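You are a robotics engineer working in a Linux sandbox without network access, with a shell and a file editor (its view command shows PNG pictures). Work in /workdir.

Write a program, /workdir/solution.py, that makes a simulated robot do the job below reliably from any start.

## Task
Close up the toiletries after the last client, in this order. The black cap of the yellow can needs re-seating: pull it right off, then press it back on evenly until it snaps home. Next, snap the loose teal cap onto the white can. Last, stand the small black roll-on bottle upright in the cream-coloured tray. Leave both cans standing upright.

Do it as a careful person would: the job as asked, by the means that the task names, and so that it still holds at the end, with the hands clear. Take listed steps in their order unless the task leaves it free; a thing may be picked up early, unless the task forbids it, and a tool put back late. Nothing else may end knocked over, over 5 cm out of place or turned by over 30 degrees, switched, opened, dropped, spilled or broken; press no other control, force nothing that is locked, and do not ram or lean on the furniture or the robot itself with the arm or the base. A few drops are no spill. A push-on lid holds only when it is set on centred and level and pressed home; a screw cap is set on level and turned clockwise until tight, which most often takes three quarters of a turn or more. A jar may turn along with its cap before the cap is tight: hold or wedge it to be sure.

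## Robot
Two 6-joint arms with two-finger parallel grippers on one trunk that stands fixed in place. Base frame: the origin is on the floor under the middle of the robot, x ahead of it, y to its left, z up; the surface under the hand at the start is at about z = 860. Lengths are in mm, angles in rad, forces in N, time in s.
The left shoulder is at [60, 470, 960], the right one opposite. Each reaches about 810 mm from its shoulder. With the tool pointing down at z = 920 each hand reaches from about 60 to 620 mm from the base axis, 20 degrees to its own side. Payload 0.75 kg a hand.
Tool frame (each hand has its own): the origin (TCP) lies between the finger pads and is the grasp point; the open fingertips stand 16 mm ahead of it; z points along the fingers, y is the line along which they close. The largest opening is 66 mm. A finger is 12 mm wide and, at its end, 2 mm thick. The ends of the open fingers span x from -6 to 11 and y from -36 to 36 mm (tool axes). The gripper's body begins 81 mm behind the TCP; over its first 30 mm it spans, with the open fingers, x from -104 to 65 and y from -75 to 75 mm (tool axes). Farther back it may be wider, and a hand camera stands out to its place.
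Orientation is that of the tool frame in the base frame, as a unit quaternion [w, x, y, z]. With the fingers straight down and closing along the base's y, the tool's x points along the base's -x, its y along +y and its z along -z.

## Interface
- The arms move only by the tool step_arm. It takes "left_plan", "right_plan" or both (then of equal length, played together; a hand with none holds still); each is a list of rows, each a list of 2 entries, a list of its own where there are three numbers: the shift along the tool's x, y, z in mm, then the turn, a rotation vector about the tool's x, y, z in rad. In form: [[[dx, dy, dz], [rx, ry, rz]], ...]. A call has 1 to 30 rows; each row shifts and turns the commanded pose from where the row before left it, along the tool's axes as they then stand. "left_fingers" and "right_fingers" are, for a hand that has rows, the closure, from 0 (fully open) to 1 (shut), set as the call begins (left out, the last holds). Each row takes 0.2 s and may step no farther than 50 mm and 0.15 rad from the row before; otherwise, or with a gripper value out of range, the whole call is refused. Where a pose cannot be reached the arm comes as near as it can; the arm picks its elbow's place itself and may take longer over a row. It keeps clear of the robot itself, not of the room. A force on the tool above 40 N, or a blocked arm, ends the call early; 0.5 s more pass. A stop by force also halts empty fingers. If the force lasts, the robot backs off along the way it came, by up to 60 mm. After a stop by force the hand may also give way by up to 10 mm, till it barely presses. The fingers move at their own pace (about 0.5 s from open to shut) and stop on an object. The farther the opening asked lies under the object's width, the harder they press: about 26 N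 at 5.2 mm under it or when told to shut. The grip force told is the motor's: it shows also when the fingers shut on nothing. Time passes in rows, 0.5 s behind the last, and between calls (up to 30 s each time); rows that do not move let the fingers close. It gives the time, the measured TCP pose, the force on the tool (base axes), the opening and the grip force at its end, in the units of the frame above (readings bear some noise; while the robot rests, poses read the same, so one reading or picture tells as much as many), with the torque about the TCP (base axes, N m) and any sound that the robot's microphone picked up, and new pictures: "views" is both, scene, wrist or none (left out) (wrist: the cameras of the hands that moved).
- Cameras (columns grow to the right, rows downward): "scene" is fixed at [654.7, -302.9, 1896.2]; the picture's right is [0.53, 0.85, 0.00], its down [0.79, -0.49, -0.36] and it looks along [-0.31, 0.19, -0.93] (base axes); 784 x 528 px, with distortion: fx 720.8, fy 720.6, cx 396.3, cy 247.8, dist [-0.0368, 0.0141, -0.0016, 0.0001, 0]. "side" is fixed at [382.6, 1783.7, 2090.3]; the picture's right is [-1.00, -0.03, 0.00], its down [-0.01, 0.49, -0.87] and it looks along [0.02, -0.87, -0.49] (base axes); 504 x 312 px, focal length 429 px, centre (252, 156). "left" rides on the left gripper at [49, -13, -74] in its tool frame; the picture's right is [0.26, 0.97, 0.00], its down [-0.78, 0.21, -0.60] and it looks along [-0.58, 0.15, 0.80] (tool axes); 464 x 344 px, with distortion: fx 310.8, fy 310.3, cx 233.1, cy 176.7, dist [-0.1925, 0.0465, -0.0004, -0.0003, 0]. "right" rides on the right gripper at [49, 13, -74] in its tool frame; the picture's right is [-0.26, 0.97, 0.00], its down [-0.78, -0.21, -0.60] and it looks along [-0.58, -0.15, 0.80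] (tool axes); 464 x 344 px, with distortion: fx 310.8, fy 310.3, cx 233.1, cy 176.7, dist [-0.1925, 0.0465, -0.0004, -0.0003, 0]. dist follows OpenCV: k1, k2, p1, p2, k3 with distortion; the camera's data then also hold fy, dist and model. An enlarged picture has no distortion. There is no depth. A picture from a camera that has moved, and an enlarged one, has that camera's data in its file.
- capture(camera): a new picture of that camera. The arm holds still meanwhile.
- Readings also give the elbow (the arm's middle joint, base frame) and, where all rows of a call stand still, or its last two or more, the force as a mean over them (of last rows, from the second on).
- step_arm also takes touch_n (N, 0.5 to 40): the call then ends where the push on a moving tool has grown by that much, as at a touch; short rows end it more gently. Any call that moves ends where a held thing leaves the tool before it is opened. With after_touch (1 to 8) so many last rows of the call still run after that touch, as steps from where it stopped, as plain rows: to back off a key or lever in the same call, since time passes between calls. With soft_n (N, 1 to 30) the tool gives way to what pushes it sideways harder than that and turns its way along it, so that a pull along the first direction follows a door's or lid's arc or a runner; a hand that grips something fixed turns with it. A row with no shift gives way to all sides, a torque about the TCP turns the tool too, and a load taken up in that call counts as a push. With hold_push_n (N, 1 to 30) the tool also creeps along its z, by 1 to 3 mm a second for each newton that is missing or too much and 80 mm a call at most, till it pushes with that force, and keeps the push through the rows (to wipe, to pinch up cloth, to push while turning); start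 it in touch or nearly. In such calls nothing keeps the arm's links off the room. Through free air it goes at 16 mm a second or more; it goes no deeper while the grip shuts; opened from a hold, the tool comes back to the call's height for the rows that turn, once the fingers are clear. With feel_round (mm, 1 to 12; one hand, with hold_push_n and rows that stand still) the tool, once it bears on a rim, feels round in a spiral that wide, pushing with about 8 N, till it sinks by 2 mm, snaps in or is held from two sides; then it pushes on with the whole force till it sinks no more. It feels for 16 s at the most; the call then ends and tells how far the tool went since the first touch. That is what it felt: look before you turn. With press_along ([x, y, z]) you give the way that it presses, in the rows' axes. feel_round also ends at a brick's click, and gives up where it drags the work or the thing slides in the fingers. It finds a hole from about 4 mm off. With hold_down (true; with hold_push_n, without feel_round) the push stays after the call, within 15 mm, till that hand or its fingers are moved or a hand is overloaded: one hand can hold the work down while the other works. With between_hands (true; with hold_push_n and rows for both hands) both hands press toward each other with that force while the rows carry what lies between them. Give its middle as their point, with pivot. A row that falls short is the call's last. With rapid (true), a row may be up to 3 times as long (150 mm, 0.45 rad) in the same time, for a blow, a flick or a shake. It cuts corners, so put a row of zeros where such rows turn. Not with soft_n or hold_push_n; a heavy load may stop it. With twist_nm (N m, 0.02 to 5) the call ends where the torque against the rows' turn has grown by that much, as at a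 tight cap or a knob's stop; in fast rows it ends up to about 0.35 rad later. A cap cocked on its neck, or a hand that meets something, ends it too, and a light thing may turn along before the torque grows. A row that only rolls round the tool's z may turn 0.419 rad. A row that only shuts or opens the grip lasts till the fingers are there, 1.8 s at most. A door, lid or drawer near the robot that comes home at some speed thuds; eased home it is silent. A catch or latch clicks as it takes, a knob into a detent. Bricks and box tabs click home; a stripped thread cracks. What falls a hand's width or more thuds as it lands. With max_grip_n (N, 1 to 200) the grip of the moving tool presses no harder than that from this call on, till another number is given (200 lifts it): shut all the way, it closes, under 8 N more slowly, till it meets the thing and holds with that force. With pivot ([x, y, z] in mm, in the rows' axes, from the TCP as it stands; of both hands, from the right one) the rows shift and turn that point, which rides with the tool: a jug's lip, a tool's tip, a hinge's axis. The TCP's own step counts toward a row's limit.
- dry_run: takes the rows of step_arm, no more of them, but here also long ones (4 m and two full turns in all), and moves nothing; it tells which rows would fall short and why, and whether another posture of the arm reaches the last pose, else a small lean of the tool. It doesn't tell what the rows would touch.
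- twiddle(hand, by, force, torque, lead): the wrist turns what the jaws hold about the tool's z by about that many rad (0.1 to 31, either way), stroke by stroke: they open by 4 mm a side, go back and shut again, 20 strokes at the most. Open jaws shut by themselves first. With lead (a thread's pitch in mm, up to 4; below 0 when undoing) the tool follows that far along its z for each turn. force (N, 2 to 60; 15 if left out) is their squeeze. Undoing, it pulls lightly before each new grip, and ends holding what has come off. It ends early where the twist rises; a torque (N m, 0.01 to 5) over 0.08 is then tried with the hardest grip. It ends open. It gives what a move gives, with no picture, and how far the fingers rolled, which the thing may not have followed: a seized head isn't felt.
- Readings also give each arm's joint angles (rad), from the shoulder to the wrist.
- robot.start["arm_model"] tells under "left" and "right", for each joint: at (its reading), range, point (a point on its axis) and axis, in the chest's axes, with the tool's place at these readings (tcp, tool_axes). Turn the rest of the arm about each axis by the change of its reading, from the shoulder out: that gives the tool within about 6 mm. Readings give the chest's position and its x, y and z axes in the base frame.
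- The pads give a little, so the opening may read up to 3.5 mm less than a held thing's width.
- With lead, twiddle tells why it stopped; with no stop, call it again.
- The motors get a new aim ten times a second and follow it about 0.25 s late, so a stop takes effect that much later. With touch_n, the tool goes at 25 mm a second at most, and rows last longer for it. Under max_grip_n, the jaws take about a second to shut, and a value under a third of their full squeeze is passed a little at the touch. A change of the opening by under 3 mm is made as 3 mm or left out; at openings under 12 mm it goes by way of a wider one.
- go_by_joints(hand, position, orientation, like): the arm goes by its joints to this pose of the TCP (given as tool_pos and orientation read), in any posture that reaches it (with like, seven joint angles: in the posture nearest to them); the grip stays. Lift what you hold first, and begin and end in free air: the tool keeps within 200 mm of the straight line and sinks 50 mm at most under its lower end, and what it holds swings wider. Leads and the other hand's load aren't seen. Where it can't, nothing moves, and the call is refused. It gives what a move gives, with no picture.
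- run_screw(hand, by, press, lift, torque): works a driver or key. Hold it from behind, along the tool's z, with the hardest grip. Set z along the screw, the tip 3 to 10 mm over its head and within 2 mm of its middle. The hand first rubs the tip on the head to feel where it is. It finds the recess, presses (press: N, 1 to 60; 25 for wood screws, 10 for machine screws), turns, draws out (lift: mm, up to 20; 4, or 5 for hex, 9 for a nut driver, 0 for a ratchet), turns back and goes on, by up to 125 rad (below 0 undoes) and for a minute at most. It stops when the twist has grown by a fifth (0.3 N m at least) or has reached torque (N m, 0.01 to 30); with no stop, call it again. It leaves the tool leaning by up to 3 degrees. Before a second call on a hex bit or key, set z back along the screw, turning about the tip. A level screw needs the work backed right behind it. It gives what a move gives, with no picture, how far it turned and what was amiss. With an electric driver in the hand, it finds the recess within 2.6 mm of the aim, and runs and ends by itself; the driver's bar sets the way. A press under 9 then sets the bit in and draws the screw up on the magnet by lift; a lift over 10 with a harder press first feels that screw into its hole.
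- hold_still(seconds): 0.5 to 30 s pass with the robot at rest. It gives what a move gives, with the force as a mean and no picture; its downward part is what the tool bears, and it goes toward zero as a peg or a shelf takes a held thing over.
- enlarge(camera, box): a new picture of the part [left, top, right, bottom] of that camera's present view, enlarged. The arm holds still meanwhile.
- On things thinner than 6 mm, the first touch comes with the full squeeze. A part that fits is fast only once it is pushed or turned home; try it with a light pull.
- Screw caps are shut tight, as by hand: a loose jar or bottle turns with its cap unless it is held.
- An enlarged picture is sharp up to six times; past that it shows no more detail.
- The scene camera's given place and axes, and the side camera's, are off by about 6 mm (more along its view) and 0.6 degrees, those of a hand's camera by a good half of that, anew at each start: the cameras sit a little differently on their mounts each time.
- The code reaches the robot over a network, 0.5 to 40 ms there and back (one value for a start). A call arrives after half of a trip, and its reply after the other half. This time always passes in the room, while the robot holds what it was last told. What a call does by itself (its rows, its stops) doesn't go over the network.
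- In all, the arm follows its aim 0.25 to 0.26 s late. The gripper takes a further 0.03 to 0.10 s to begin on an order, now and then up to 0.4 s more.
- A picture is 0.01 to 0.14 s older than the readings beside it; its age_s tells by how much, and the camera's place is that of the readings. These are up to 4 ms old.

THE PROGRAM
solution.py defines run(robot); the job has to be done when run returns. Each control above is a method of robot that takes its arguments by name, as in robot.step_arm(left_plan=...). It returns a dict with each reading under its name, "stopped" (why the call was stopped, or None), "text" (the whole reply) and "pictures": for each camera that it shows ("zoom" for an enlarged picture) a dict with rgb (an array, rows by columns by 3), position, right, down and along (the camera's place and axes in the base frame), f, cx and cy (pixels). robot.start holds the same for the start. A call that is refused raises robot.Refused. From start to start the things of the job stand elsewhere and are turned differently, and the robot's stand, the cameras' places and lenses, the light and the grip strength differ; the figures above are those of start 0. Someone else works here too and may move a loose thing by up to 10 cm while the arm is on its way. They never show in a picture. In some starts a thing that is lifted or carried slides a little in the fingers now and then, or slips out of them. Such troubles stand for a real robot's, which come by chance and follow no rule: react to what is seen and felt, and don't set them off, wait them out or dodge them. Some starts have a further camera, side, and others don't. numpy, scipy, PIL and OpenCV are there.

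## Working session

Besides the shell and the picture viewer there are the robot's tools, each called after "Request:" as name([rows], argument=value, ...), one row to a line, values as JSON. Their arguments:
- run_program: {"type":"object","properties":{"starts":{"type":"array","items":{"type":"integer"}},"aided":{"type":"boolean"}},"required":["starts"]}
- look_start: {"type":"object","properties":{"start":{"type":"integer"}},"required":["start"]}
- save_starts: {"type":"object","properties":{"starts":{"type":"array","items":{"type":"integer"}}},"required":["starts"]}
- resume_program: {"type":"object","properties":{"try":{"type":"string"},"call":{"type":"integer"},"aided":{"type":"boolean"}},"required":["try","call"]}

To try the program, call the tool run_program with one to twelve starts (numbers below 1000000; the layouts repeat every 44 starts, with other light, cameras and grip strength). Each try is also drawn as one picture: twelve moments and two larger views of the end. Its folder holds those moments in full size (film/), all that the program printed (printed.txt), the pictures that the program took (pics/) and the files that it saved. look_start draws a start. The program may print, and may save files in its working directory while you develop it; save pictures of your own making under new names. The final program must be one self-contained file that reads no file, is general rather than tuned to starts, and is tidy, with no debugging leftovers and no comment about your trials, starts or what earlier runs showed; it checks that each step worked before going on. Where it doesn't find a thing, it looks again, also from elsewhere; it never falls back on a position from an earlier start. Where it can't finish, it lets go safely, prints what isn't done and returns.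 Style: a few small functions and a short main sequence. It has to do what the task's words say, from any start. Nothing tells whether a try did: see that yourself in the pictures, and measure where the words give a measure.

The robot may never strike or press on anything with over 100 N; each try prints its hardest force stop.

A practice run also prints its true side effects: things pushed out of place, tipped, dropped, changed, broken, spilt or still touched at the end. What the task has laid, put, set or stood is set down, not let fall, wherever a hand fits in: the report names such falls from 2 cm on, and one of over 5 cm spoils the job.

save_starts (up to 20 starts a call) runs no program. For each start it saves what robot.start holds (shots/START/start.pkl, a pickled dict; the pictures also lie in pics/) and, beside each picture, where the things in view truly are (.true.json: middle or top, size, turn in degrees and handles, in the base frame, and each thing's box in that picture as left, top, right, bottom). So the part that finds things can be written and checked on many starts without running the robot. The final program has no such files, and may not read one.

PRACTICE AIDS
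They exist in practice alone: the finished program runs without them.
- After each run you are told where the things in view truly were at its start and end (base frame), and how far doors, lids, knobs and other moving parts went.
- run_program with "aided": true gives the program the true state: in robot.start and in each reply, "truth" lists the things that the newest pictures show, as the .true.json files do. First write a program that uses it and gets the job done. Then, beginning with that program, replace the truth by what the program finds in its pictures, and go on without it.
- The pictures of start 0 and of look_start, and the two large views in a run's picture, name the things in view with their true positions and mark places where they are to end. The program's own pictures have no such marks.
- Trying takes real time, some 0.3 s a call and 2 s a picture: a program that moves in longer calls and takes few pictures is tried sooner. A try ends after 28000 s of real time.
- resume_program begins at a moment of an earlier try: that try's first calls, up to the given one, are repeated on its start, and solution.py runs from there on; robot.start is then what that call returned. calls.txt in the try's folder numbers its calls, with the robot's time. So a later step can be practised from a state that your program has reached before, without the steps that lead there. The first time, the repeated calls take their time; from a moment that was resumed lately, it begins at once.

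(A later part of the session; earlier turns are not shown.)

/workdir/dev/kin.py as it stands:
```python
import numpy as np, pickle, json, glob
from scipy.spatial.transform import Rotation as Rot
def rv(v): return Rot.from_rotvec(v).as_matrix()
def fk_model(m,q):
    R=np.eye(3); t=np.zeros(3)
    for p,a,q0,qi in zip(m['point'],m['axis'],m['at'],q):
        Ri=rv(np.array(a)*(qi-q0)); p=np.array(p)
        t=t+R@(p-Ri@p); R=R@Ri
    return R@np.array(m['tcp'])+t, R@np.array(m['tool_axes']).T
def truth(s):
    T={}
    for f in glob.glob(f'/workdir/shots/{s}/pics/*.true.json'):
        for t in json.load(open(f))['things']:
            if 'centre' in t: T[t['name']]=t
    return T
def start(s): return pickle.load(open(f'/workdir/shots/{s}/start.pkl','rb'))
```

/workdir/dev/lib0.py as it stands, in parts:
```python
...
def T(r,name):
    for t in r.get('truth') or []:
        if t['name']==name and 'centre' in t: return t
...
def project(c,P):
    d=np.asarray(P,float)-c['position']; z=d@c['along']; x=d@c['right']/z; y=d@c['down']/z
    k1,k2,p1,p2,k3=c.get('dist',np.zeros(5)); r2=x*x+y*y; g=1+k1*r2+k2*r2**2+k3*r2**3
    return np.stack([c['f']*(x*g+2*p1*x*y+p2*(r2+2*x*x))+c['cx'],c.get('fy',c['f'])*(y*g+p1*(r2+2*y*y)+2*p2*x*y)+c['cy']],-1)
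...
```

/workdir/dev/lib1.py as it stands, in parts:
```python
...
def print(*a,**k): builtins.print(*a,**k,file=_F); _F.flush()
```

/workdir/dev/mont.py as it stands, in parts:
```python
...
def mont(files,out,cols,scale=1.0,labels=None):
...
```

View /workdir/start0/pics/000_scene.png

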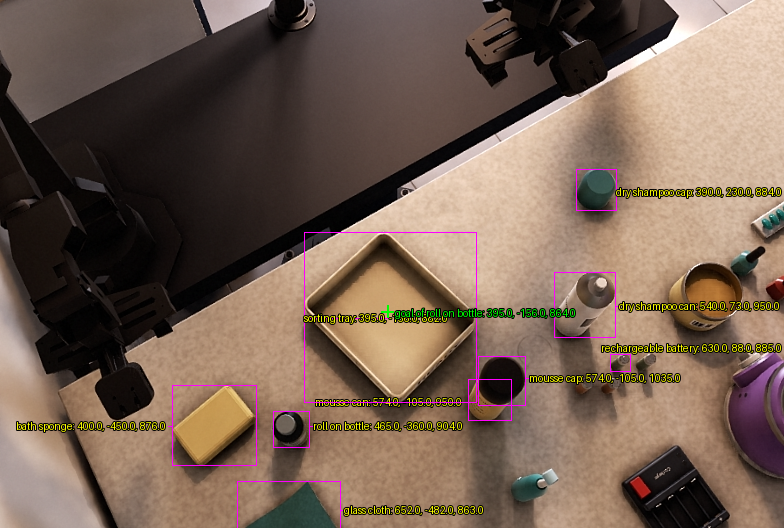

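```bash
cd /workdir; cat dev/tab.py; python3 dev/tab.py; ls runs/010_start8 runs/010_start8/*/; cat runs/010_start8/out.txt | cut -c1-220
```

```text
import json,glob,pickle,sys,os
for s in sorted(int(x) for x in os.listdir('shots')):
    T={}
    for f in glob.glob(f'shots/{s}/pics/*.true.json'):
        for t in json.load(open(f))['things']:
            if 'centre' in t: T[t['name']]=t
    st=pickle.load(open(f'shots/{s}/start.pkl','rb'))
    def g(n):
        t=T.get(n)
        return f"{t['centre'][0]:4.0f},{t['centre'][1]:5.0f},{t['centre'][2]:4.0f} {t['size'][0]:.0f}x{t['size'][2]:.0f}" if t else '-'
    print(s,'|',g('mousse can'),'|',g('mousse cap'),'|',g('dry shampoo can'),'|',g('dry shampoo cap'),'|',g('roll on bottle'),'|',g('sorting tray'),T.get('sorting tray',{}).get('yaw'), 'side' in st['pictures'], [n for n in T if n not in ('mousse can','mousse cap','dry shampoo can','dry shampoo cap','roll on bottle','sorting tray')])
0 |  574, -105, 950 50x180 |  574, -105,1035 58x49 |  540,   73, 950 50x180 |  390,  230, 884 58x49 |  465, -360, 904 42x88 |  395, -156, 882 170x45 103.0 True ['bath sponge', 'glass cloth', 'rechargeable battery']
1 |  563, -109, 950 50x180 |  563, -109,1035 58x49 |  412,  149, 950 50x180 |  390,  230, 884 58x49 |  361, -334, 904 42x88 |  346, -145, 882 170x45 47.0 True ['bath sponge', 'glass cloth', 'rechargeable battery']
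2 |  511,  -78, 950 50x180 |  511,  -78,1035 58x49 |  506,   45, 950 50x180 |  390,  130, 884 58x49 |  262, -512, 904 42x88 |  496, -322, 882 170x45 -178.0 True ['pumice stone', 'teal gel nail stand', 'red gel nail stand']
3 |  475,    0, 950 50x180 |  475,    0,1035 58x49 |  528,  115, 950 50x180 |  440,  230, 884 58x49 |  484, -339, 904 42x88 |  492, -204, 882 170x45 -92.0 True ['bath sponge', 'glass cloth']
4 |  476,   21, 950 50x180 |  476,   21,1035 58x49 |  575,   84, 950 50x180 |  440,  180, 884 58x49 |  351, -544, 904 42x88 |  384, -277, 882 170x45 -103.0 True ['bath sponge']
5 |  592,  -96, 950 50x180 |  592,  -96,1035 58x49 |  592,   98, 950 50x180 |  440,  180, 884 58x49 |  386, -344, 904 42x88 |  554, -265, 882 170x45 -41.0 True ['bath sponge', 'teal gel nail stand']
6 |  553,   -1, 950 50x180 |  553,   -1,1035 58x49 |  603,  177, 950 50x180 |  490,  230, 884 58x49 |  483, -300, 904 42x88 |  461, -163, 882 170x45 88.0 True ['bath sponge']
7 |  614, -135, 950 50x180 |  614, -135,1035 58x49 |  630,   22, 950 50x180 |  490,  180, 884 58x49 |  387, -474, 904 42x88 |  428, -260, 882 170x45 163.0 True ['bath sponge']
8 |  418,  -55, 950 50x180 |  418,  -55,1035 58x49 |  464,   66, 950 50x180 |  390,  130, 884 58x49 |  319, -400, 904 42x88 |  497, -287, 882 170x45 43.0 True ['wax tin', 'rechargeable battery']
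9 |  591,  -56, 950 50x180 |  591,  -56,1035 58x49 |  472,   71, 950 50x180 |  440,  180, 884 58x49 |  315, -544, 904 42x88 |  381, -252, 882 170x45 -160.0 True ['bath sponge']
10 |  523,  -78, 950 50x180 |  523,  -78,1035 58x49 |  514,   35, 950 50x180 |  390,  180, 884 58x49 |  262, -359, 904 42x88 |  515, -291, 882 170x45 78.0 True ['bath sponge', 'wax tin', 'rechargeable battery']
11 |  500,  -81, 950 50x180 |  500,  -81,1035 58x49 |  534,   94, 950 50x180 |  390,  230, 884 58x49 |  320, -416, 904 42x88 |  388, -246, 882 170x45 3.0 True ['bath sponge', 'glass cloth', 'rechargeable battery']
12 |  605,  -94, 950 50x180 |  605,  -94,1035 58x49 |  582,   49, 950 50x180 |  440,  130, 884 58x49 |  321, -492, 904 42x88 |  581, -359, 882 170x45 -85.0 True []
13 |  519,   43, 950 50x180 |  519,   43,1035 58x49 |  512,  118, 950 50x180 |  390,  230, 884 58x49 |  316, -317, 904 42x88 |  532, -241, 882 170x45 171.0 True ['bath sponge', 'glass cloth']
14 |  460, -140, 950 50x180 |  460, -140,1035 58x49 |  473,    3, 950 50x180 | - |  336, -559, 904 42x88 |  406, -310, 882 170x45 -177.0 True ['bath sponge']
15 |  546,  -86, 950 50x180 |  546,  -86,1035 58x49 |  502,  109, 950 50x180 |  390,  130, 884 58x49 |  299, -593, 904 42x88 |  345, -301, 882 170x45 120.0 True ['bath sponge', 'pumice stone', 'teal gel nail stand', 'red gel nail stand', 'electric toothbrush']
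16 |  442, -107, 950 50x180 |  442, -107,1035 58x49 |  408,   90, 950 50x180 |  390,  180, 884 58x49 |  315, -446, 904 42x88 |  328, -267, 882 170x45 -170.0 True ['teal gel nail stand', 'bath sponge', 'pumice stone', 'red gel nail stand', 'nail polish bottle']
17 |  603,  -72, 950 50x180 |  603,  -72,1035 58x49 |  596,  151, 950 50x180 |  490,  180, 884 58x49 |  522, -406, 904 42x88 |  647, -244, 882 170x45 -84.0 True []
18 |  497,  -67, 950 50x180 |  497,  -67,1035 58x49 |  571,   18, 950 50x180 |  440,  180, 884 58x49 |  347, -407, 904 42x88 |  592, -255, 882 170x45 -103.0 True ['bath sponge']
19 |  454,  -71, 950 50x180 |  454,  -71,1035 58x49 |  486,   84, 950 50x180 |  390,  230, 884 58x49 |  313, -418, 904 42x88 |  388, -241, 882 170x45 -96.0 True ['bath sponge', 'glass cloth', 'rechargeable battery']
20 |  663,   47, 950 50x180 |  663,   47,1035 58x49 |  650,  158, 950 50x180 |  490,  230, 884 58x49 |  409, -408, 904 42x88 | - None True ['bath sponge']
21 |  583, -116, 950 50x180 |  583, -116,1035 58x49 |  509,  -16, 950 50x180 | - |  376, -480, 904 42x88 |  400, -288, 882 170x45 103.0 True []
22 |  510, -119, 950 50x180 |  510, -119,1035 58x49 |  578,  163, 950 50x180 |  490,  180, 884 58x49 |  466, -409, 904 42x88 |  484, -282, 882 170x45 -90.0 True []
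23 |  611, -146, 950 50x180 |  611, -146,1035 58x49 |  476,   54, 950 50x180 |  440,  180, 884 58x49 |  392, -383, 904 42x88 |  435, -231, 882 170x45 -6.0 True ['bath sponge']
24 |  460, -141, 950 50x180 |  460, -141,1035 58x49 |  573,   56, 950 50x180 |  440,  180, 884 58x49 |  316, -445, 904 42x88 |  464, -287, 882 170x45 -86.0 True ['bath sponge', 'teal gel nail stand']
25 |  466, -132, 950 50x180 |  466, -132,1035 58x49 |  492,   -7, 950 50x180 |  440,  180, 884 58x49 |  425, -398, 904 42x88 |  460, -270, 882 170x45 -90.0 True ['bath sponge']
26 |  442,   18, 950 50x180 |  442,   18,1035 58x49 |  493,  185, 950 50x180 |  390,  230, 884 58x49 |  276, -450, 904 42x88 |  465, -193, 882 170x45 66.0 True ['bath sponge', 'glass cloth', 'rechargeable battery']
27 |  465,  -92, 950 50x180 |  465,  -92,1035 58x49 |  535,  116, 950 50x180 |  440,  180, 884 58x49 |  323, -507, 904 42x88 |  418, -257, 882 170x45 179.0 True []
28 |  537,  -92, 950 50x180 |  537,  -92,1035 58x49 |  451,  -29, 950 50x180 |  390,  180, 884 58x49 |  301, -357, 904 42x88 |  508, -268, 882 170x45 163.0 True ['bath sponge', 'rechargeable battery', 'wax tin']
29 |  487, -112, 950 50x180 |  487, -112,1035 58x49 |  576,  146, 950 50x180 |  440,  180, 884 58x49 |  326, -472, 904 42x88 |  443, -273, 882 170x45 -107.0 True ['bath sponge', 'teal gel nail stand']
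30 |  516,  -10, 950 50x180 |  516,  -10,1035 58x49 |  561,   94, 950 50x180 |  390,  180, 884 58x49 |  313, -437, 904 42x88 |  540, -275, 882 170x45 30.0 True ['wax tin', 'rechargeable battery']
31 |  535,   19, 950 50x180 |  535,   19,1035 58x49 |  537,  158, 950 50x180 |  440,  180, 884 58x49 |  477, -374, 904 42x88 |  450, -204, 882 170x45 -54.0 True []
32 |  564, -127, 950 50x180 |  564, -127,1035 58x49 |  508,   71, 950 50x180 |  440,  230, 884 58x49 |  324, -423, 904 42x88 |  358, -183, 882 170x45 2.0 True ['bath sponge', 'teal gel nail stand', 'glass cloth']
33 |  469,   70, 950 50x180 |  469,   70,1035 58x49 |  463,  147, 950 50x180 |  440,  230, 884 58x49 |  380, -515, 904 42x88 |  462, -148, 882 170x45 31.0 True ['bath sponge', 'glass cloth']
34 |  570,   23, 950 50x180 |  570,   23,1035 58x49 |  486,  128, 950 50x180 |  440,  230, 884 58x49 |  383, -500, 904 42x88 |  451, -194, 882 170x45 -109.0 True ['bath sponge', 'glass cloth']
35 |  622, -129, 950 50x180 |  622, -129,1035 58x49 |  668,  136, 950 50x180 |  490,  230, 884 58x49 |  410, -497, 904 42x88 |  413, -220, 882 170x45 -24.0 True ['bath sponge']
36 |  582, -176, 950 50x180 |  582, -176,1035 58x49 |  510,   -6, 950 50x180 |  440,  180, 884 58x49 |  520, -430, 904 42x88 |  378, -259, 882 170x45 180.0 True ['bath sponge', 'teal gel nail stand']
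37 |  614,  -18, 950 50x180 |  614,  -18,1035 58x49 |  588,   85, 950 50x180 |  490,  180, 884 58x49 |  415, -466, 904 42x88 |  600, -244, 882 170x45 116.0 True []
38 |  450,   -6, 950 50x180 |  450,   -6,1035 58x49 |  506,  119, 950 50x180 |  390,  180, 884 58x49 |  325, -409, 904 42x88 |  532, -228, 882 170x45 79.0 True ['rechargeable battery', 'wax tin', 'bath sponge', 'electric toothbrush']
39 |  555,  -26, 950 50x180 |  555,  -26,1035 58x49 |  578,   76, 950 50x180 |  440,  230, 884 58x49 |  419, -357, 904 42x88 |  560, -240, 882 170x45 -92.0 True ['bath sponge', 'glass cloth']
40 |  536,  -63, 950 50x180 |  536,  -63,1035 58x49 |  455,   72, 950 50x180 |  440,  180, 884 58x49 |  340, -544, 904 42x88 |  387, -268, 882 170x45 -8.0 True ['bath sponge', 'teal gel nail stand']
41 |  561,  -43, 950 50x180 |  561,  -43,1035 58x49 |  430,   65, 950 50x180 |  390,  230, 884 58x49 |  390, -353, 904 42x88 |  309, -169, 882 170x45 95.0 True ['bath sponge', 'glass cloth', 'rechargeable battery']
42 |  538, -118, 950 50x180 |  538, -118,1035 58x49 |  471,   26, 950 50x180 |  440,  180, 884 58x49 |  397, -397, 904 42x88 |  364, -165, 882 170x45 -82.0 True ['bath sponge']
43 |  562,  -91, 950 50x180 |  562,  -91,1035 58x49 |  533,  161, 950 50x180 |  440,  180, 884 58x49 |  336, -425, 904 42x88 |  552, -244, 882 170x45 175.0 True []
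44 |  574, -105, 950 50x180 |  574, -105,1035 58x49 |  540,   73, 950 50x180 |  390,  230, 884 58x49 |  465, -360, 904 42x88 |  395, -156, 882 170x45 103.0 True ['bath sponge', 'glass cloth', 'rechargeable battery']
45 |  563, -109, 950 50x180 |  563, -109,1035 58x49 |  412,  149, 950 50x180 |  390,  230, 884 58x49 |  361, -334, 904 42x88 |  346, -145, 882 170x45 47.0 True ['bath sponge', 'glass cloth', 'rechargeable battery']
46 |  511,  -78, 950 50x180 |  511,  -78,1035 58x49 |  506,   45, 950 50x180 |  390,  130, 884 58x49 |  262, -512, 904 42x88 |  496, -322, 882 170x45 -178.0 True ['wax tin', 'rechargeable battery']
47 |  475,    0, 950 50x180 |  475,    0,1035 58x49 |  528,  115, 950 50x180 |  440,  230, 884 58x49 |  484, -339, 904 42x88 |  492, -204, 882 170x45 -92.0 True ['bath sponge', 'glass cloth']
48 |  476,   21, 950 50x180 |  476,   21,1035 58x49 |  575,   84, 950 50x180 |  440,  180, 884 58x49 |  351, -544, 904 42x88 |  384, -277, 882 170x45 -103.0 True []
49 |  592,  -96, 950 50x180 |  592,  -96,1035 58x49 |  592,   98, 950 50x180 |  440,  180, 884 58x49 |  386, -344, 904 42x88 |  554, -265, 882 170x45 -41.0 True []
50 |  553,   -1, 950 50x180 |  553,   -1,1035 58x49 |  603,  177, 950 50x180 |  490,  230, 884 58x49 |  483, -300, 904 42x88 |  461, -163, 882 170x45 88.0 True ['bath sponge']
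51 |  614, -135, 950 50x180 |  614, -135,1035 58x49 |  630,   22, 950 50x180 |  490,  180, 884 58x49 |  387, -474, 904 42x88 |  428, -260, 882 170x45 163.0 True []
52 |  418,  -55, 950 50x180 |  418,  -55,1035 58x49 |  464,   66, 950 50x180 |  390,  130, 884 58x49 |  319, -400, 904 42x88 |  497, -287, 882 170x45 43.0 True ['wax tin', 'rechargeable battery']
53 |  591,  -56, 950 50x180 |  591,  -56,1035 58x49 |  472,   71, 950 50x180 |  440,  180, 884 58x49 |  315, -544, 904 42x88 |  381, -252, 882 170x45 -160.0 True ['bath sponge']
54 |  523,  -78, 950 50x180 |  523,  -78,1035 58x49 |  514,   35, 950 50x180 |  390,  180, 884 58x49 |  262, -359, 904 42x88 |  515, -291, 882 170x45 78.0 True ['teal gel nail stand', 'bath sponge', 'pumice stone', 'red gel nail stand', 'nail polish bottle']
55 |  500,  -81, 950 50x180 |  500,  -81,1035 58x49 |  534,   94, 950 50x180 |  390,  230, 884 58x49 |  320, -416, 904 42x88 |  388, -246, 882 170x45 3.0 True ['bath sponge', 'glass cloth', 'rechargeable battery']
56 |  605,  -94, 950 50x180 |  605,  -94,1035 58x49 |  582,   49, 950 50x180 |  440,  130, 884 58x49 |  321, -492, 904 42x88 |  581, -359, 882 170x45 -85.0 True []
57 |  519,   43, 950 50x180 |  519,   43,1035 58x49 |  512,  118, 950 50x180 |  390,  230, 884 58x49 |  316, -317, 904 42x88 |  532, -241, 882 170x45 171.0 True ['bath sponge', 'glass cloth']
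58 |  460, -140, 950 50x180 |  460, -140,1035 58x49 |  473,    3, 950 50x180 | - |  336, -559, 904 42x88 |  406, -310, 882 170x45 -177.0 True ['bath sponge']
59 |  546,  -86, 950 50x180 |  546,  -86,1035 58x49 |  502,  109, 950 50x180 |  390,  130, 884 58x49 |  299, -593, 904 42x88 |  345, -301, 882 170x45 120.0 True ['pumice stone', 'teal gel nail stand', 'rechargeable battery', 'red gel nail stand']
runs/010_start8:
calls.txt
d00_can.jpg
d01_can.jpg
d02_can.jpg
d03_held.jpg
d04_cap.jpg
d05_cap.jpg
d06_cap.jpg
d07_held.jpg
d08_off.jpg
d09_off.jpg
d10_off.jpg
d11_off.jpg
film
film.png
log.pkl
out.txt
pics
printed.txt
solution.py

runs/010_start8/film/:
00_0s.png
01_6s.png
02_11s.png
03_17s.png
04_22s.png
05_27s.png
06_27s.png
07_32s.png
08_38s.png
09_44s.png
10_45s.png
11_45s.png

runs/010_start8/pics/:
000_left.json
000_left.png
000_right.json
000_right.png
000_scene.json
000_scene.png
000_side.json
000_side.png
005_right.json
005_right.png
007_right.json
007_right.png
010_right.json
010_right.png
016_right.json
016_right.png
021_left.json
021_left.png
023_left.json
023_left.png
027_left.json
027_left.png
031_left.json
031_left.png
032_left.json
032_left.png
032_right.json
032_right.png
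035_left.json
035_left.png
035_right.json
035_right.png
039_left.json
039_left.png
040_right.json
040_right.png
044_left.json
044_left.png
045_right.json
045_right.png
047_left.json
047_left.png
049_left.json
049_left.png
058_right.json
058_right.png
058_scene.json
058_scene.png
left mount [-4.15  4.85 -0.6 ] 0.64221615
right mount [3.3 1.  2.6] 0.6817413
  1 jump    t=2.8 r p=[ 342.7 -143.5 1127.4] e=[  3.1   2.4 -12.6] r=[-1.6  1.4 -0.5] q6=0.46 F=[8.8 9.4 4.8] w=66.0 g=0.0
  2 jump    t=4.7 r p=[ 366.9 -116.5  988.2] e=[ 1.2 -0.9 -1.8] r=[-0.5  0.5 -0.3] q6=-0.62 F=[2.  1.  7.2] w=66.0 g=0.1
  3 glide   t=5.6 r p=[ 375.5 -103.   974.6] e=[-0.   1.2 -0.4] r=[-0.1  0.1  0.2] q6=-0.68 F=[-6.4 -9.1  3.3] w=66.0 g=0.1
   SEE can top=[416.6 -45.2 855.4] tilt=[ 0.7 -2.1] s=0.71 |
  4 glide   t=7.2 r p=[393.7 -77.7 961.8] e=[-0.8 -1.5 -1. ] r=[-0.2 -0.  -0.2] q6=-0.67 F=[-6.7 -9.2  2.2] w=66.0 g=0.1
   SEE can top=[414.3 -49.5 854.1] tilt=[ 1.1 -1.3] s=0.77 |
  5 glide   t=8.6 r p=[411.3 -59.6 952.2] e=[ 1.6 -0.2 -1.9] r=[-0.   0.3 -0. ] q6=-0.66 F=[-8.3 -8.   2.5] w=66.0 g=0.0
  6 glide   t=9.3 r p=[410.1 -59.7 957.1] e=[ 0.4 -0.3  3. ] r=[ 0.2 -0.5 -0.2] q6=-0.67 F=[10.2  9.7 -5.8] w=66.0 g=0.0
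   SEE can top=[412.3 -51.6 852.8] tilt=[ 1.6 -0.8] s=0.75 |
  7 glide   t=10.4 r p=[414.  -51.4 949.6] e=[-1.1  1.6 -3.2] r=[-0.1  0.2  0.3] q6=-0.65 F=[-7.5 -9.9  2.7] w=66.0 g=0.0
  8 glide   t=11.1 r p=[414.  -54.8 951.6] e=[-1.1 -1.8 -1.2] r=[-0.1  0.2  0.2] q6=-0.65 F=[ 9.5 10.8 -5.2] w=66.0 g=0.0
  9 glide   t=11.9 r p=[414.4 -52.5 950.6] e=[-0.7  0.5 -2.2] r=[-0.   0.  -0.1] q6=-0.66 F=[ -6.2 -11.    2.9] w=66.0 g=0.1
 10 grip    t=13.4 r p=[414.7 -51.9 950.1] e=[ -2.   -4.  -10.4] r=[-0.9  0.9 -0.1] q6=-0.65 F=[-4.6 -7.9  3.1] w=48.4 g=31.1
   SEE held top=[409.7 -52.1 852.7] tilt=[ 2.5 -0.3] s=0.73 |
   TRUE mousse can: [417.0, -54.0, 950.0] tilt 0 z [860.0, 1040.0] | mousse cap: [417.0, -54.0, 1036.0] tilt 0 z [1011.0, 1060.0] |
 11 glide   t=14.4 r p=[415.3 -51.4 949.8] e=[0.6 0.5 3.7] r=[ 0.2 -0.2 -0.1] q6=-0.66 F=[ -7.2 -10.    5.6] w=48.4 g=31.1
 12 jump    t=16.6 l p=[ 352.6   38.3 1117.7] e=[  2.2  -5.8 -22.3] r=[2.2 1.6 0.1] q6=0.87 F=[  9.8 -17.    7. ] w=66.0 g=0.1
 13 glide   t=18.3 l p=[ 388.1  -10.7 1058.9] e=[ 1.1 -1.1 -1.1] r=[ 0.3  0.3 -0. ] q6=0.70 F=[-10.2  12.9  -3.8] w=66.0 g=0.1
   SEE cap top=[416.4 -38.8 848.1] tilt=[4.  0.1] s=0.73 |
 14 glide   t=19.8 l p=[ 412.3  -14.6 1035.3] e=[-0.3 -1.   0.2] r=[-0.6 -0.5  0.3] q6=0.62 F=[-5.3  5.5  2.8] w=66.0 g=0.0
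   SEE cap top=[416.  -36.1 851.1] tilt=[ 5.1 -0.7] s=0.70 |
 15 glide   t=21.1 l p=[ 423.8  -28.8 1021.9] e=[-2.   1.2 -3.5] r=[ 0.5  0.3 -0.1] q6=0.66 F=[-12.9  15.3  -4.9] w=66.0 g=0.1
 16 glide   t=21.8 l p=[ 426.5  -31.  1025.6] e=[ 0.7 -1.   0.2] r=[ 0.3  0.  -0.1] q6=0.66 F=[-13.   14.4  -1.2] w=66.0 g=0.0
   SEE cap top=[411.5 -33.8 853.5] tilt=[ 6.6 -1.3] s=0.63 |
 17 glide   t=22.8 l p=[ 432.3  -36.1 1023.3] e=[ 0.7  1.5 -4. ] r=[ 0.4  0.2 -0.3] q6=0.68 F=[-13.4  17.1  -5.5] w=66.0 g=0.1
 18 glide   t=23.6 l p=[ 432.6  -37.5 1027.7] e=[1.  0.1 0.4] r=[-0.2  0.3  0.2] q6=0.68 F=[ 2.1 -1.8 -7.5] w=66.0 g=0.0
 19 grip    t=25.1 l p=[ 431.7  -37.8 1029.9] e=[  1.6  -1.7 -36.3] r=[ 2.9  2.1 -0. ] q6=0.69 F=[ 3.7 -4.4 -1.2] w=55.6 g=30.8
   SEE held top=[414.4 -34.8 853.9] tilt=[ 5.5 -0.7] s=0.62 |
   TRUE mousse can: [419.0, -52.0, 950.0] tilt 0 z [860.0, 1041.0] | mousse cap: [419.0, -52.0, 1036.0] tilt 0 z [1011.0, 1061.0] |
PULL
 20 pull0   t=26.4 l p=[ 431.2  -37.7 1029.5] e=[-0.5  0.1 -0.4] r=[ 0.1  0.3 -0.1] q6=0.69 F=[ 0.3 -0.4 -3.4] w=55.6 g=30.8
 21 hold    t=26.4 r p=[415.4 -49.6 950.2] e=[0.1 1.8 0.4] r=[ 0.1  0.1 -0.2] q6=-0.65 F=[7.3 6.9 5. ] w=48.4 g=31.0
   TRUE mousse can: [418.0, -52.0, 950.0] tilt 0 z [860.0, 1040.0] | mousse cap: [418.0, -51.0, 1036.0] tilt 1 z [1011.0, 1061.0] |
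 22 pull3   t=27.3 l p=[ 431.1  -37.9 1029.6] e=[-0.6 -0.1 -0.3] r=[-0.1  0.3  0. ] q6=0.69 F=[ 6.6 -6.9 -2.1] w=55.6 g=30.9
 23 hold    t=27.3 r p=[414.9 -50.2 950.3] e=[-0.4  1.2  0.5] r=[-0.1  0.4 -0.3] q6=-0.64 F=[4.4 1.8 9.3] w=48.4 g=31.1
   TRUE mousse can: [417.0, -52.0, 950.0] tilt 1 z [860.0, 1041.0] | mousse cap: [418.0, -52.0, 1036.0] tilt 1 z [1011.0, 1061.0] |
 24 pull6   t=28.2 l p=[ 432.9  -40.7 1050.8] e=[ 1.2 -2.9 20.9] r=[-2.7 -1.5 -0.1] q6=0.66 F=[ 1.1 -1.6 -6. ] w=55.6 g=30.6 heard: pop
 25 hold    t=28.2 r p=[414.4 -50.5 949.8] e=[-0.9  0.9  0. ] r=[-0.3  0.6 -0.2] q6=-0.64 F=[ 0.9  0.6 14.7] w=48.2 g=30.6 heard: pop
   TRUE mousse can: [416.0, -53.0, 950.0] tilt 0 z [860.0, 1040.0] | mousse cap: [419.0, -54.0, 1057.0] tilt 3 z [1031.0, 1084.0] |
 26 ease    t=29.0 r p=[414.5 -50.4 949.5] e=[1.6 1.6 7.7] r=[ 0.9 -0.8 -0.1] q6=-0.64 F=[ 0.7 -2.7  8.5] w=48.2 g=30.7
 27 glide   t=29.9 l p=[ 437.   -38.  1069.4] e=[ 0.5  0.7 -2.2] r=[-0.1  0.1  0.1] q6=0.82 F=[-14.2  18.   -7.8] w=55.6 g=30.7
 28 glide   t=30.6 l p=[ 435.3  -39.  1070.4] e=[-1.2 -0.3 -1.2] r=[0.1 0.1 0.2] q6=0.83 F=[-14.5  19.9  -8.2] w=55.6 g=31.1
   SEE off
   SEE off
   TRUE mousse can: [416.0, -53.0, 950.0] tilt 0 z [860.0, 1040.0] | mousse cap: [424.0, -52.0, 1076.0] tilt 0 z [1052.0, 1101.0] |
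 29 glide   t=31.6 l p=[ 433.6  -39.2 1049.7] e=[ 0.2 -1.1  4.9] r=[-0.4  0.4  0.1] q6=0.75 F=[ 16.5 -20.7   5.1] w=55.6 g=31.5
 30 glide   t=32.5 l p=[ 433.8  -37.7 1044.9] e=[0.4 0.4 0.1] r=[-0.2 -0.3  0.2] q6=0.73 F=[ 17.1 -20.4   4.5] w=55.6 g=30.8
   SEE off
   SEE off
   TRUE mousse can: [416.0, -53.0, 950.0] tilt 0 z [860.0, 1040.0] | mousse cap: [421.0, -51.0, 1051.0] tilt 1 z [1027.0, 1076.0] |
 31 glide   t=33.3 l p=[ 430.2  -38.6 1031. ] e=[-1.7 -0.8 -0.9] r=[-0.1 -0.1 -0. ] q6=0.68 F=[ 2.  -2.2  8.6] w=55.6 g=31.5
PRESS
 32 push0   t=34.2 l p=[ 430.1  -38.6 1030.7] e=[-1.6 -0.8  0.8] r=[-0.1 -0.1 -0.1] q6=0.68 F=[-4.2  4.1  4.1] w=55.6 g=31.2
   TRUE mousse can: [416.0, -53.0, 950.0] tilt 0 z [860.0, 1040.0] | mousse cap: [417.0, -52.0, 1037.0] tilt 1 z [1012.0, 1062.0] |
 33 push3   t=35.1 l p=[ 429.9  -38.3 1030.7] e=[-1.8 -0.5  0.8] r=[0. 0. 0.] q6=0.69 F=[-4.9  5.5  6. ] w=55.6 g=31.1
   TRUE mousse can: [416.0, -52.0, 950.0] tilt 0 z [860.0, 1040.0] | mousse cap: [417.0, -52.0, 1037.0] tilt 1 z [1012.0, 1062.0] |
 34 push6   t=36.0 l p=[ 429.6  -37.9 1030.6] e=[-2.1 -0.1  0.7] r=[ 0.1 -0.2 -0. ] q6=0.68 F=[ 10.8 -15.7  19.9] w=55.6 g=30.6
   TRUE mousse can: [416.0, -52.0, 950.0] tilt 0 z [860.0, 1040.0] | mousse cap: [416.0, -52.0, 1037.0] tilt 0 z [1012.0, 1061.0] |
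 35 push9   t=37.0 l p=[ 428.4  -37.3 1029.7] e=[-3.3  0.5 -0.2] r=[ 0.3 -0.  -0.1] q6=0.69 F=[-1.3 -0.1 13.4] w=55.6 g=31.6 heard: snap
   TRUE mousse can: [415.0, -52.0, 950.0] tilt 1 z [860.0, 1041.0] | mousse cap: [415.0, -51.0, 1036.0] tilt 1 z [1011.0, 1061.0] |
 36 ease    t=37.9 l p=[ 428.4  -37.3 1029.8] e=[ -4.   -0.7 -19.3] r=[ 2.   1.3 -0.5] q6=0.69 F=[-4.6  0.6 -2.9] w=55.6 g=30.7
 37 grip    t=39.4 l p=[ 431.9  -36.1 1030.9] e=[ -0.5   0.5 -18.2] r=[ 1.5  1.  -0.1] q6=0.68 F=[ 3.4 -5.1  2.9] w=65.7 g=0.1
 38 glide   t=40.9 l p=[ 399.2   13.6 1071.7] e=[1.1 0.1 0.8] r=[-0.1  0.4  0.1] q6=0.70 F=[ 11.3 -16.5   2.1] w=65.7 g=0.1
 39 glide   t=41.7 r p=[413.7 -49.7 949.4] e=[-0.8  0.7 -0.1] r=[-0.1 -0.1  0. ] q6=-0.64 F=[-4.3 -3.5  2.8] w=48.1 g=30.8
 40 grip    t=43.6 r p=[413.6 -49.6 949.4] e=[-1.7  0.5 -3.3] r=[-0.2 -0.1  0.1] q6=-0.64 F=[-0.1  0.8  0.1] w=66.0 g=0.0
 41 glide   t=45.1 r p=[ 368.8 -100.4  966.8] e=[0.9 2.2 7.4] r=[ 0.8 -0.2 -0.1] q6=-0.71 F=[ 8.1  8.4 -6.1] w=66.0 g=0.1
   TRUE mousse can: [416.0, -53.0, 950.0] tilt 0 z [860.0, 1040.0] | mousse cap: [416.0, -53.0, 1035.0] tilt 0 z [1011.0, 1060.0] |
```

```bash
cd /workdir; python3 dev/mont.py /tmp/m1.png 4 0.62 runs/010_start8/d*.jpg; cat dev/mont.py
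```

```text
import sys,cv2,numpy as np
def mont(files,out,cols,scale=1.0,labels=None):
    ims=[cv2.imread(f) if isinstance(f,str) else f for f in files]
    ims=[cv2.resize(i,None,fx=scale,fy=scale,interpolation=cv2.INTER_AREA if scale<1 else cv2.INTER_CUBIC) for i in ims]
    h=max(i.shape[0] for i in ims); w=max(i.shape[1] for i in ims)
    rows=(len(ims)+cols-1)//cols
    M=np.zeros((rows*h,cols*w,3),np.uint8)
    for k,i in enumerate(ims):
        r,c=divmod(k,cols); M[r*h:r*h+i.shape[0],c*w:c*w+i.shape[1]]=i
        l=labels[k] if labels else (files[k][-28:] if isinstance(files[k],str) else str(k))
        cv2.putText(M,l,(c*w+3,r*h+14),0,0.45,(0,255,255),1)
    cv2.imwrite(out,M)
if __name__=='__main__':
    mont(sys.argv[4:],sys.argv[1],int(sys.argv[2]),float(sys.argv[3]))
```

View /tmp/m1.png

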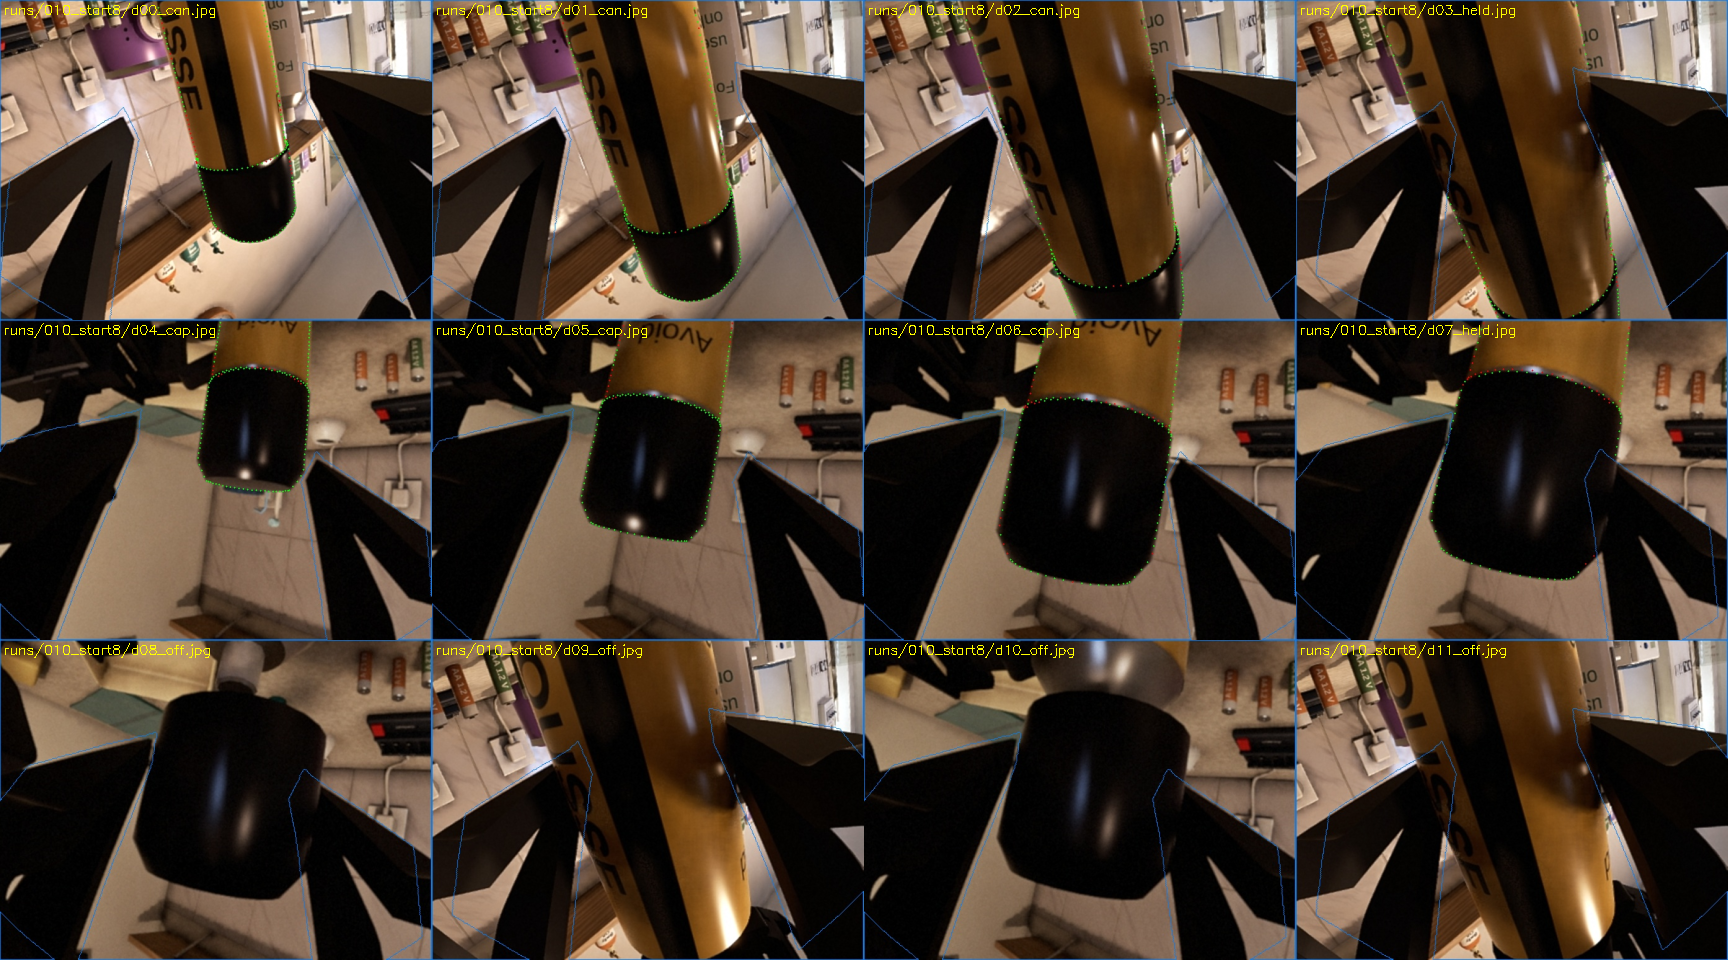

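View /workdir/runs/010_start8/film.png

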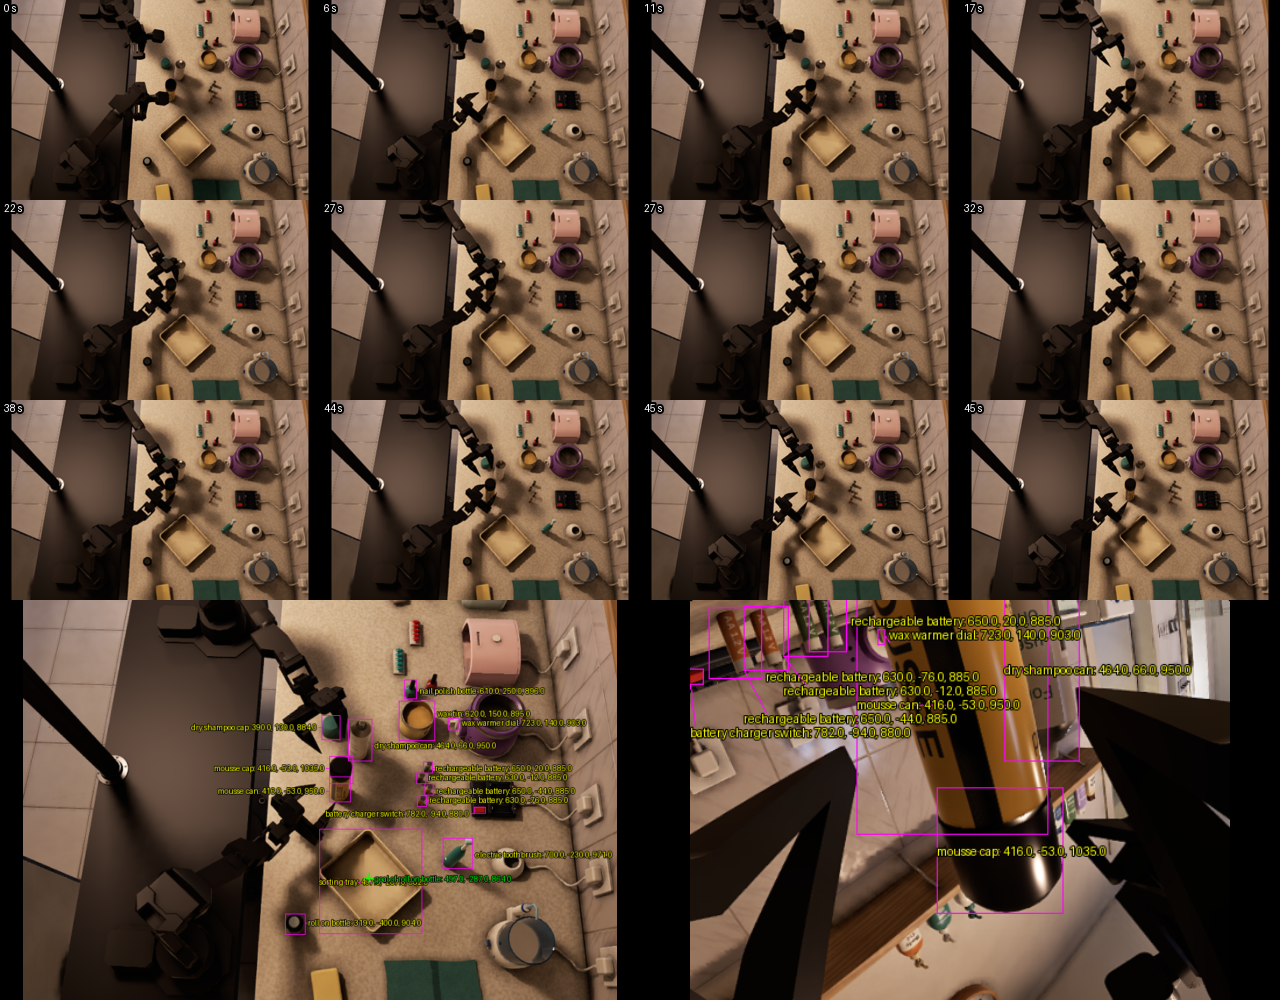

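```bash
cd /workdir/dev; cat > t4.py <<'E'
from kin import *
from lib0 import project
import collections
np.set_printoptions(precision=0,suppress=True,linewidth=200)
names=('mousse can','dry shampoo can','dry shampoo cap','roll on bottle','sorting tray')
C=collections.defaultdict(list)
for s in range(60):
    st=start(s); c=st['pictures']['scene']; T=truth(s); h,w=c['rgb'].shape[:2]
    m=[]
    for n in names:
        if n in T:
            uv=project(c,T[n]['centre']); m.append(int(min(uv[0],uv[1],w-uv[0],h-uv[1])))
    print(s,np.array(c['position']),int(c['f']),m,np.array(st['left_tool_pos']),np.array(st['right_tool_pos']))
    off=T['dry shampoo cap']['centre'][0]-390 if 'dry shampoo cap' in T else np.nan
    for n,t in T.items():
        if n not in names and n!='mousse cap': C[n].append((t['centre'][0],t['centre'][1],t['size']))
for n,v in C.items(): print(n,v[0][2],sorted(set((int(a),int(b)) for a,b,_ in v)))
E
python3 t4.py
```

```text
0 [ 655. -303. 1896.] 720 [143, 199, 179, 106, 220] [ 271.  105. 1146.] [ 299. -470. 1038.]Traceback (most recent call last):
  File "/workdir/dev/t4.py", line 16, in <module>
    if n not in names and n!='mousse cap': C[n].append((t['centre'][0],t['centre'][1],t['size']))
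                                                                                      ~^^^^^^^^
KeyError: 'size'
```

```bash
cd /workdir/dev; sed -i "s/t\['size'\]))/t.get('size')))/" t4.py; python3 t4.py | sed 's/\. */ /g'
```

```text
0 [ 655 -303 1896 ] 720 [143, 199, 179, 106, 220] [ 271 105 1146 ] [ 299 -470 1038 ]
1 [ 192 150 1894 ] 512 [144, 235, 190, 128, 204] [ 271 103 1146 ] [ 299 -471 1037 ]
2 [ 267 -9 2044 ] 546 [254, 212, 163, 80, 149] [ 300 470 1158 ] [ 289 -205 1147 ]
3 [ 633 -210 1900 ] 672 [193, 191, 183, 88, 119] [ 269 110 1146 ] [ 299 -470 1038 ]
4 [ 108 -322 1916 ] 573 [177, 124, 156, 85, 202] [ 282 72 1146 ] [ 297 -193 1147 ]
5 [ 605 142 2038 ] 720 [227, 140, 175, 117, 222] [ 300 469 1158 ] [ 307 -178 1147 ]
6 [ 644 -291 1877 ] 720 [211, 148, 193, 98, 173] [ 261 128 1146 ] [ 299 -470 1037 ]
7 [ 424 196 2006 ] 633 [221, 217, 120, 63, 169] [ 300 470 1158 ] [ 285 -210 1147 ]
8 [ 388 -532 2231 ] 720 [235, 178, 162, 105, 163] [ 282 71 1146 ] [ 291 -203 1147 ]
9 [ 620 -186 1944 ] 720 [109, 211, 169, 123, 225] [ 276 91 1146 ] [ 299 -190 1147 ]
10 [ 663 105 1906 ] 720 [173, 124, 119, 128, 254] [ 278 85 1146 ] [ 281 -216 1147 ]
11 [ 152 116 1910 ] 560 [144, 182, 232, 132, 156] [ 271 103 1146 ] [ 299 -470 1038 ]
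12 [ 615 -221 1941 ] 698 [192, 213, 193, 168, 152] [ 283 65 1145 ] [ 298 -192 1147 ]
13 [ 616 -375 1888 ] 556 [234, 202, 147, 189, 154] [ 263 123 1146 ] [ 300 -471 1037 ]
14 [ 507 104 2039 ] 720 [225, 154, 91, 218] [ 300 470 1158 ] [ 313 -278 1183 ]
15 [  18 -26 2026 ] 585 [191, 210, 254, 99, 231] [ 300 470 1158 ] [ 316 -273 1148 ]
16 [ 384 7 2009 ] 720 [178, 134, 119, 163, 237] [ 300 470 1158 ] [ 292 -202 1147 ]
17 [ 641 88 1902 ] 720 [176, 95, 152, 143, 192] [ 279 82 1146 ] [ 300 -190 1147 ]
18 [ 597 -159 1935 ] 548 [232, 210, 229, 228, 145] [ 279 80 1146 ] [ 284 -211 1148 ]
19 [ 228 -72 1944 ] 589 [236, 154, 133, 79, 189] [ 274 98 1146 ] [ 299 -471 1037 ]
20 [ 700 -198 1927 ] 573 [180, 204, 217, 220] [ 256 137 1146 ] [ 299 -470 1037 ]
21 [ 523 143 2002 ] 720 [165, 151, 124, 215] [ 300 470 1158 ] [ 280 -218 1182 ]
22 [ 596 -380 1836 ] 573 [245, 164, 154, 91, 156] [ 272 102 1147 ] [ 304 -182 1169 ]
23 [ 473 -53 1912 ] 588 [123, 239, 249, 197, 214] [ 279 82 1147 ] [ 303 -184 1147 ]
24 [ 684 115 1961 ] 655 [215, 123, 186, 115, 183] [ 300 470 1158 ] [ 303 -183 1147 ]
25 [ 590 237 2198 ] 720 [260, 200, 140, 165, 225] [ 281 73 1146 ] [ 300 -190 1147 ]
26 [ 651 37 1894 ] 709 [196, 132, 190, 139, 201] [ 264 121 1146 ] [ 300 -470 1037 ]
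27 [ 434 197 2010 ] 720 [230, 82, 76, 60, 208] [ 300 471 1171 ] [ 305 -180 1174 ]
28 [ 458 -51 1963 ] 720 [182, 222, 208, 130, 246] [ 283 68 1146 ] [ 289 -205 1147 ]
29 [ 546 135 2005 ] 720 [245, 85, 143, 80, 208] [ 300 470 1158 ] [ 286 -210 1147 ]
30 [ 674 -228 1908 ] 618 [246, 224, 187, 202, 167] [ 275 95 1146 ] [ 262 -123 1147 ]
31 [ 601 -196 1851 ] 618 [249, 220, 182, 102, 189] [ 262 126 1147 ] [ 276 -90 1146 ]
32 [ 249 -10 1996 ] 651 [129, 195, 229, 170, 241] [ 300 470 1158 ] [ 299 -470 1038 ]
33 [ 601 -122 1941 ] 719 [199, 205, 164, 113, 181] [ 275 93 1146 ] [ 299 -470 1038 ]
34 [ 524 -156 1960 ] 647 [158, 236, 206, 119, 164] [ 277 90 1145 ] [ 299 -469 1038 ]
35 [ 752 -150 1915 ] 720 [105, 104, 166, 122, 229] [ 275 93 1146 ] [ 299 -470 1038 ]
36 [ 628 138 1989 ] 630 [142, 148, 143, 117, 240] [ 301 470 1157 ] [ 290 -203 1147 ]
37 [ 566 173 1896 ] 720 [155, 100, 79, 68, 217] [ 280 75 1145 ] [ 304 -182 1147 ]
38 [ 461 -42 1933 ] 582 [232, 220, 236, 176, 154] [ 283 68 1145 ] [ 310 -171 1147 ]
39 [ 383 48 1950 ] 617 [253, 210, 125, 62, 135] [ 281 74 1146 ] [ 299 -470 1037 ]
40 [ 563 206 2001 ] 720 [173, 147, 97, 89, 214] [ 300 470 1158 ] [ 287 -208 1147 ]
41 [ 250 -78 1938 ] 607 [179, 188, 147, 142, 187] [ 274 98 1147 ] [ 299 -470 1038 ]
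42 [ 451 -262 1944 ] 534 [192, 251, 190, 100, 215] [ 301 470 1174 ] [ 280 -218 1178 ]
43 [ 665 274 2192 ] 720 [225, 131, 153, 118, 252] [ 267 113 1147 ] [ 266 -115 1146 ]
44 [ 491 -126 1958 ] 626 [187, 236, 122, 96, 223] [ 271 106 1146 ] [ 299 -470 1038 ]
45 [ 478 -158 1933 ] 673 [161, 166, 130, 110, 220] [ 268 111 1147 ] [ 299 -470 1037 ]
46 [ 629 -62 1913 ] 720 [167, 145, 203, 128, 218] [ 282 70 1146 ] [ 305 -182 1173 ]
47 [ 660 -303 1875 ] 577 [231, 226, 219, 109, 147] [ 279 82 1145 ] [ 299 -470 1038 ]
48 [ 211 -392 1926 ] 486 [170, 133, 130, 81, 212] [ 275 94 1146 ] [ 263 -123 1147 ]
49 [ 671 -12 1930 ] 720 [148, 124, 216, 208, 188] [ 280 76 1145 ] [ 255 -138 1147 ]
50 [ 255 4 1901 ] 720 [172, 141, 232, 179, 244] [ 274 97 1146 ] [ 299 -470 1037 ]
51 [ 397 132 2018 ] 590 [204, 241, 146, 62, 163] [ 300 470 1158 ] [ 292 -200 1147 ]
52 [ 196 -393 2257 ] 720 [217, 154, 157, 120, 218] [ 278 86 1146 ] [ 286 -209 1147 ]
53 [ 536 6 1947 ] 682 [90, 142, 137, 120, 261] [ 278 87 1146 ] [ 295 -198 1147 ]
54 [ 772 103 1973 ] 717 [169, 168, 226, 148, 159] [ 300 470 1158 ] [ 299 -190 1146 ]
55 [ 435 -96 1956 ] 720 [199, 234, 163, 165, 214] [ 276 90 1146 ] [ 299 -470 1038 ]
56 [ 598 -4 2038 ] 636 [144, 171, 254, 109, 136] [ 300 470 1163 ] [ 297 -193 1168 ]
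57 [ 566 -336 1913 ] 505 [254, 223, 172, 168, 143] [ 267 114 1146 ] [ 300 -471 1037 ]
58 [ 355 33 2062 ] 655 [244, 162, 56, 191] [ 301 470 1159 ] [ 316 -275 1148 ]
59 [ 155 -212 2054 ] 720 [144, 115, 180, 98, 208] [ 300 470 1158 ] [ 301 -185 1148 ]
bath sponge None [(400, -550), (400, -500), (400, -450), (450, -550), (450, -500), (450, -450), (500, -500), (500, -450)]
glass cloth None [(652, -482), (702, -482)]
rechargeable battery [14 0, 14 0, 50 0] [(630, -76), (630, -12), (630, 24), (630, 38), (630, 88), (650, 70)]
pumice stone [75 0, 45 0, 24 0] [(580, 590), (580, 640)]
teal gel nail stand [80 0, 32 0, 26 0] [(580, 350), (580, 400), (630, 400), (630, 450)]
red gel nail stand [80 0, 32 0, 26 0] [(630, 450), (630, 500)]
wax tin [86 0, 86 0, 70 0] [(620, 150), (620, 200)]
electric toothbrush [31 0, 31 0, 222 0] [(700, -230), (700, -180)]
nail polish bottle [29 0, 29 0, 72 0] [(610, 300)]
```

```bash
cd /workdir/dev; cat > t5.py <<'E'
from kin import *
from lib0 import project
from mont import mont
import cv2
ims=[];L=[]
for s in (1,2,4,5,8,11,15,19,20,25,48,59):
    c=start(s)['pictures']['scene']; im=(255*(c['rgb'][:,:,::-1]/255.)**0.7).astype(np.uint8).copy()
    for x in range(-200,401,100):
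        for y in range(-700,701,100):
            u,v=project(c,[x,y,840]); cv2.circle(im,(int(u),int(v)),3,(0,0,255) if x==0 else (0,255,0) if y else (255,0,0),-1)
    ims.append(im);L.append(str(s))
mont(ims,'/tmp/m1.png',3,0.66,L)
E
python3 t5.py
```

```text
(no output)
```

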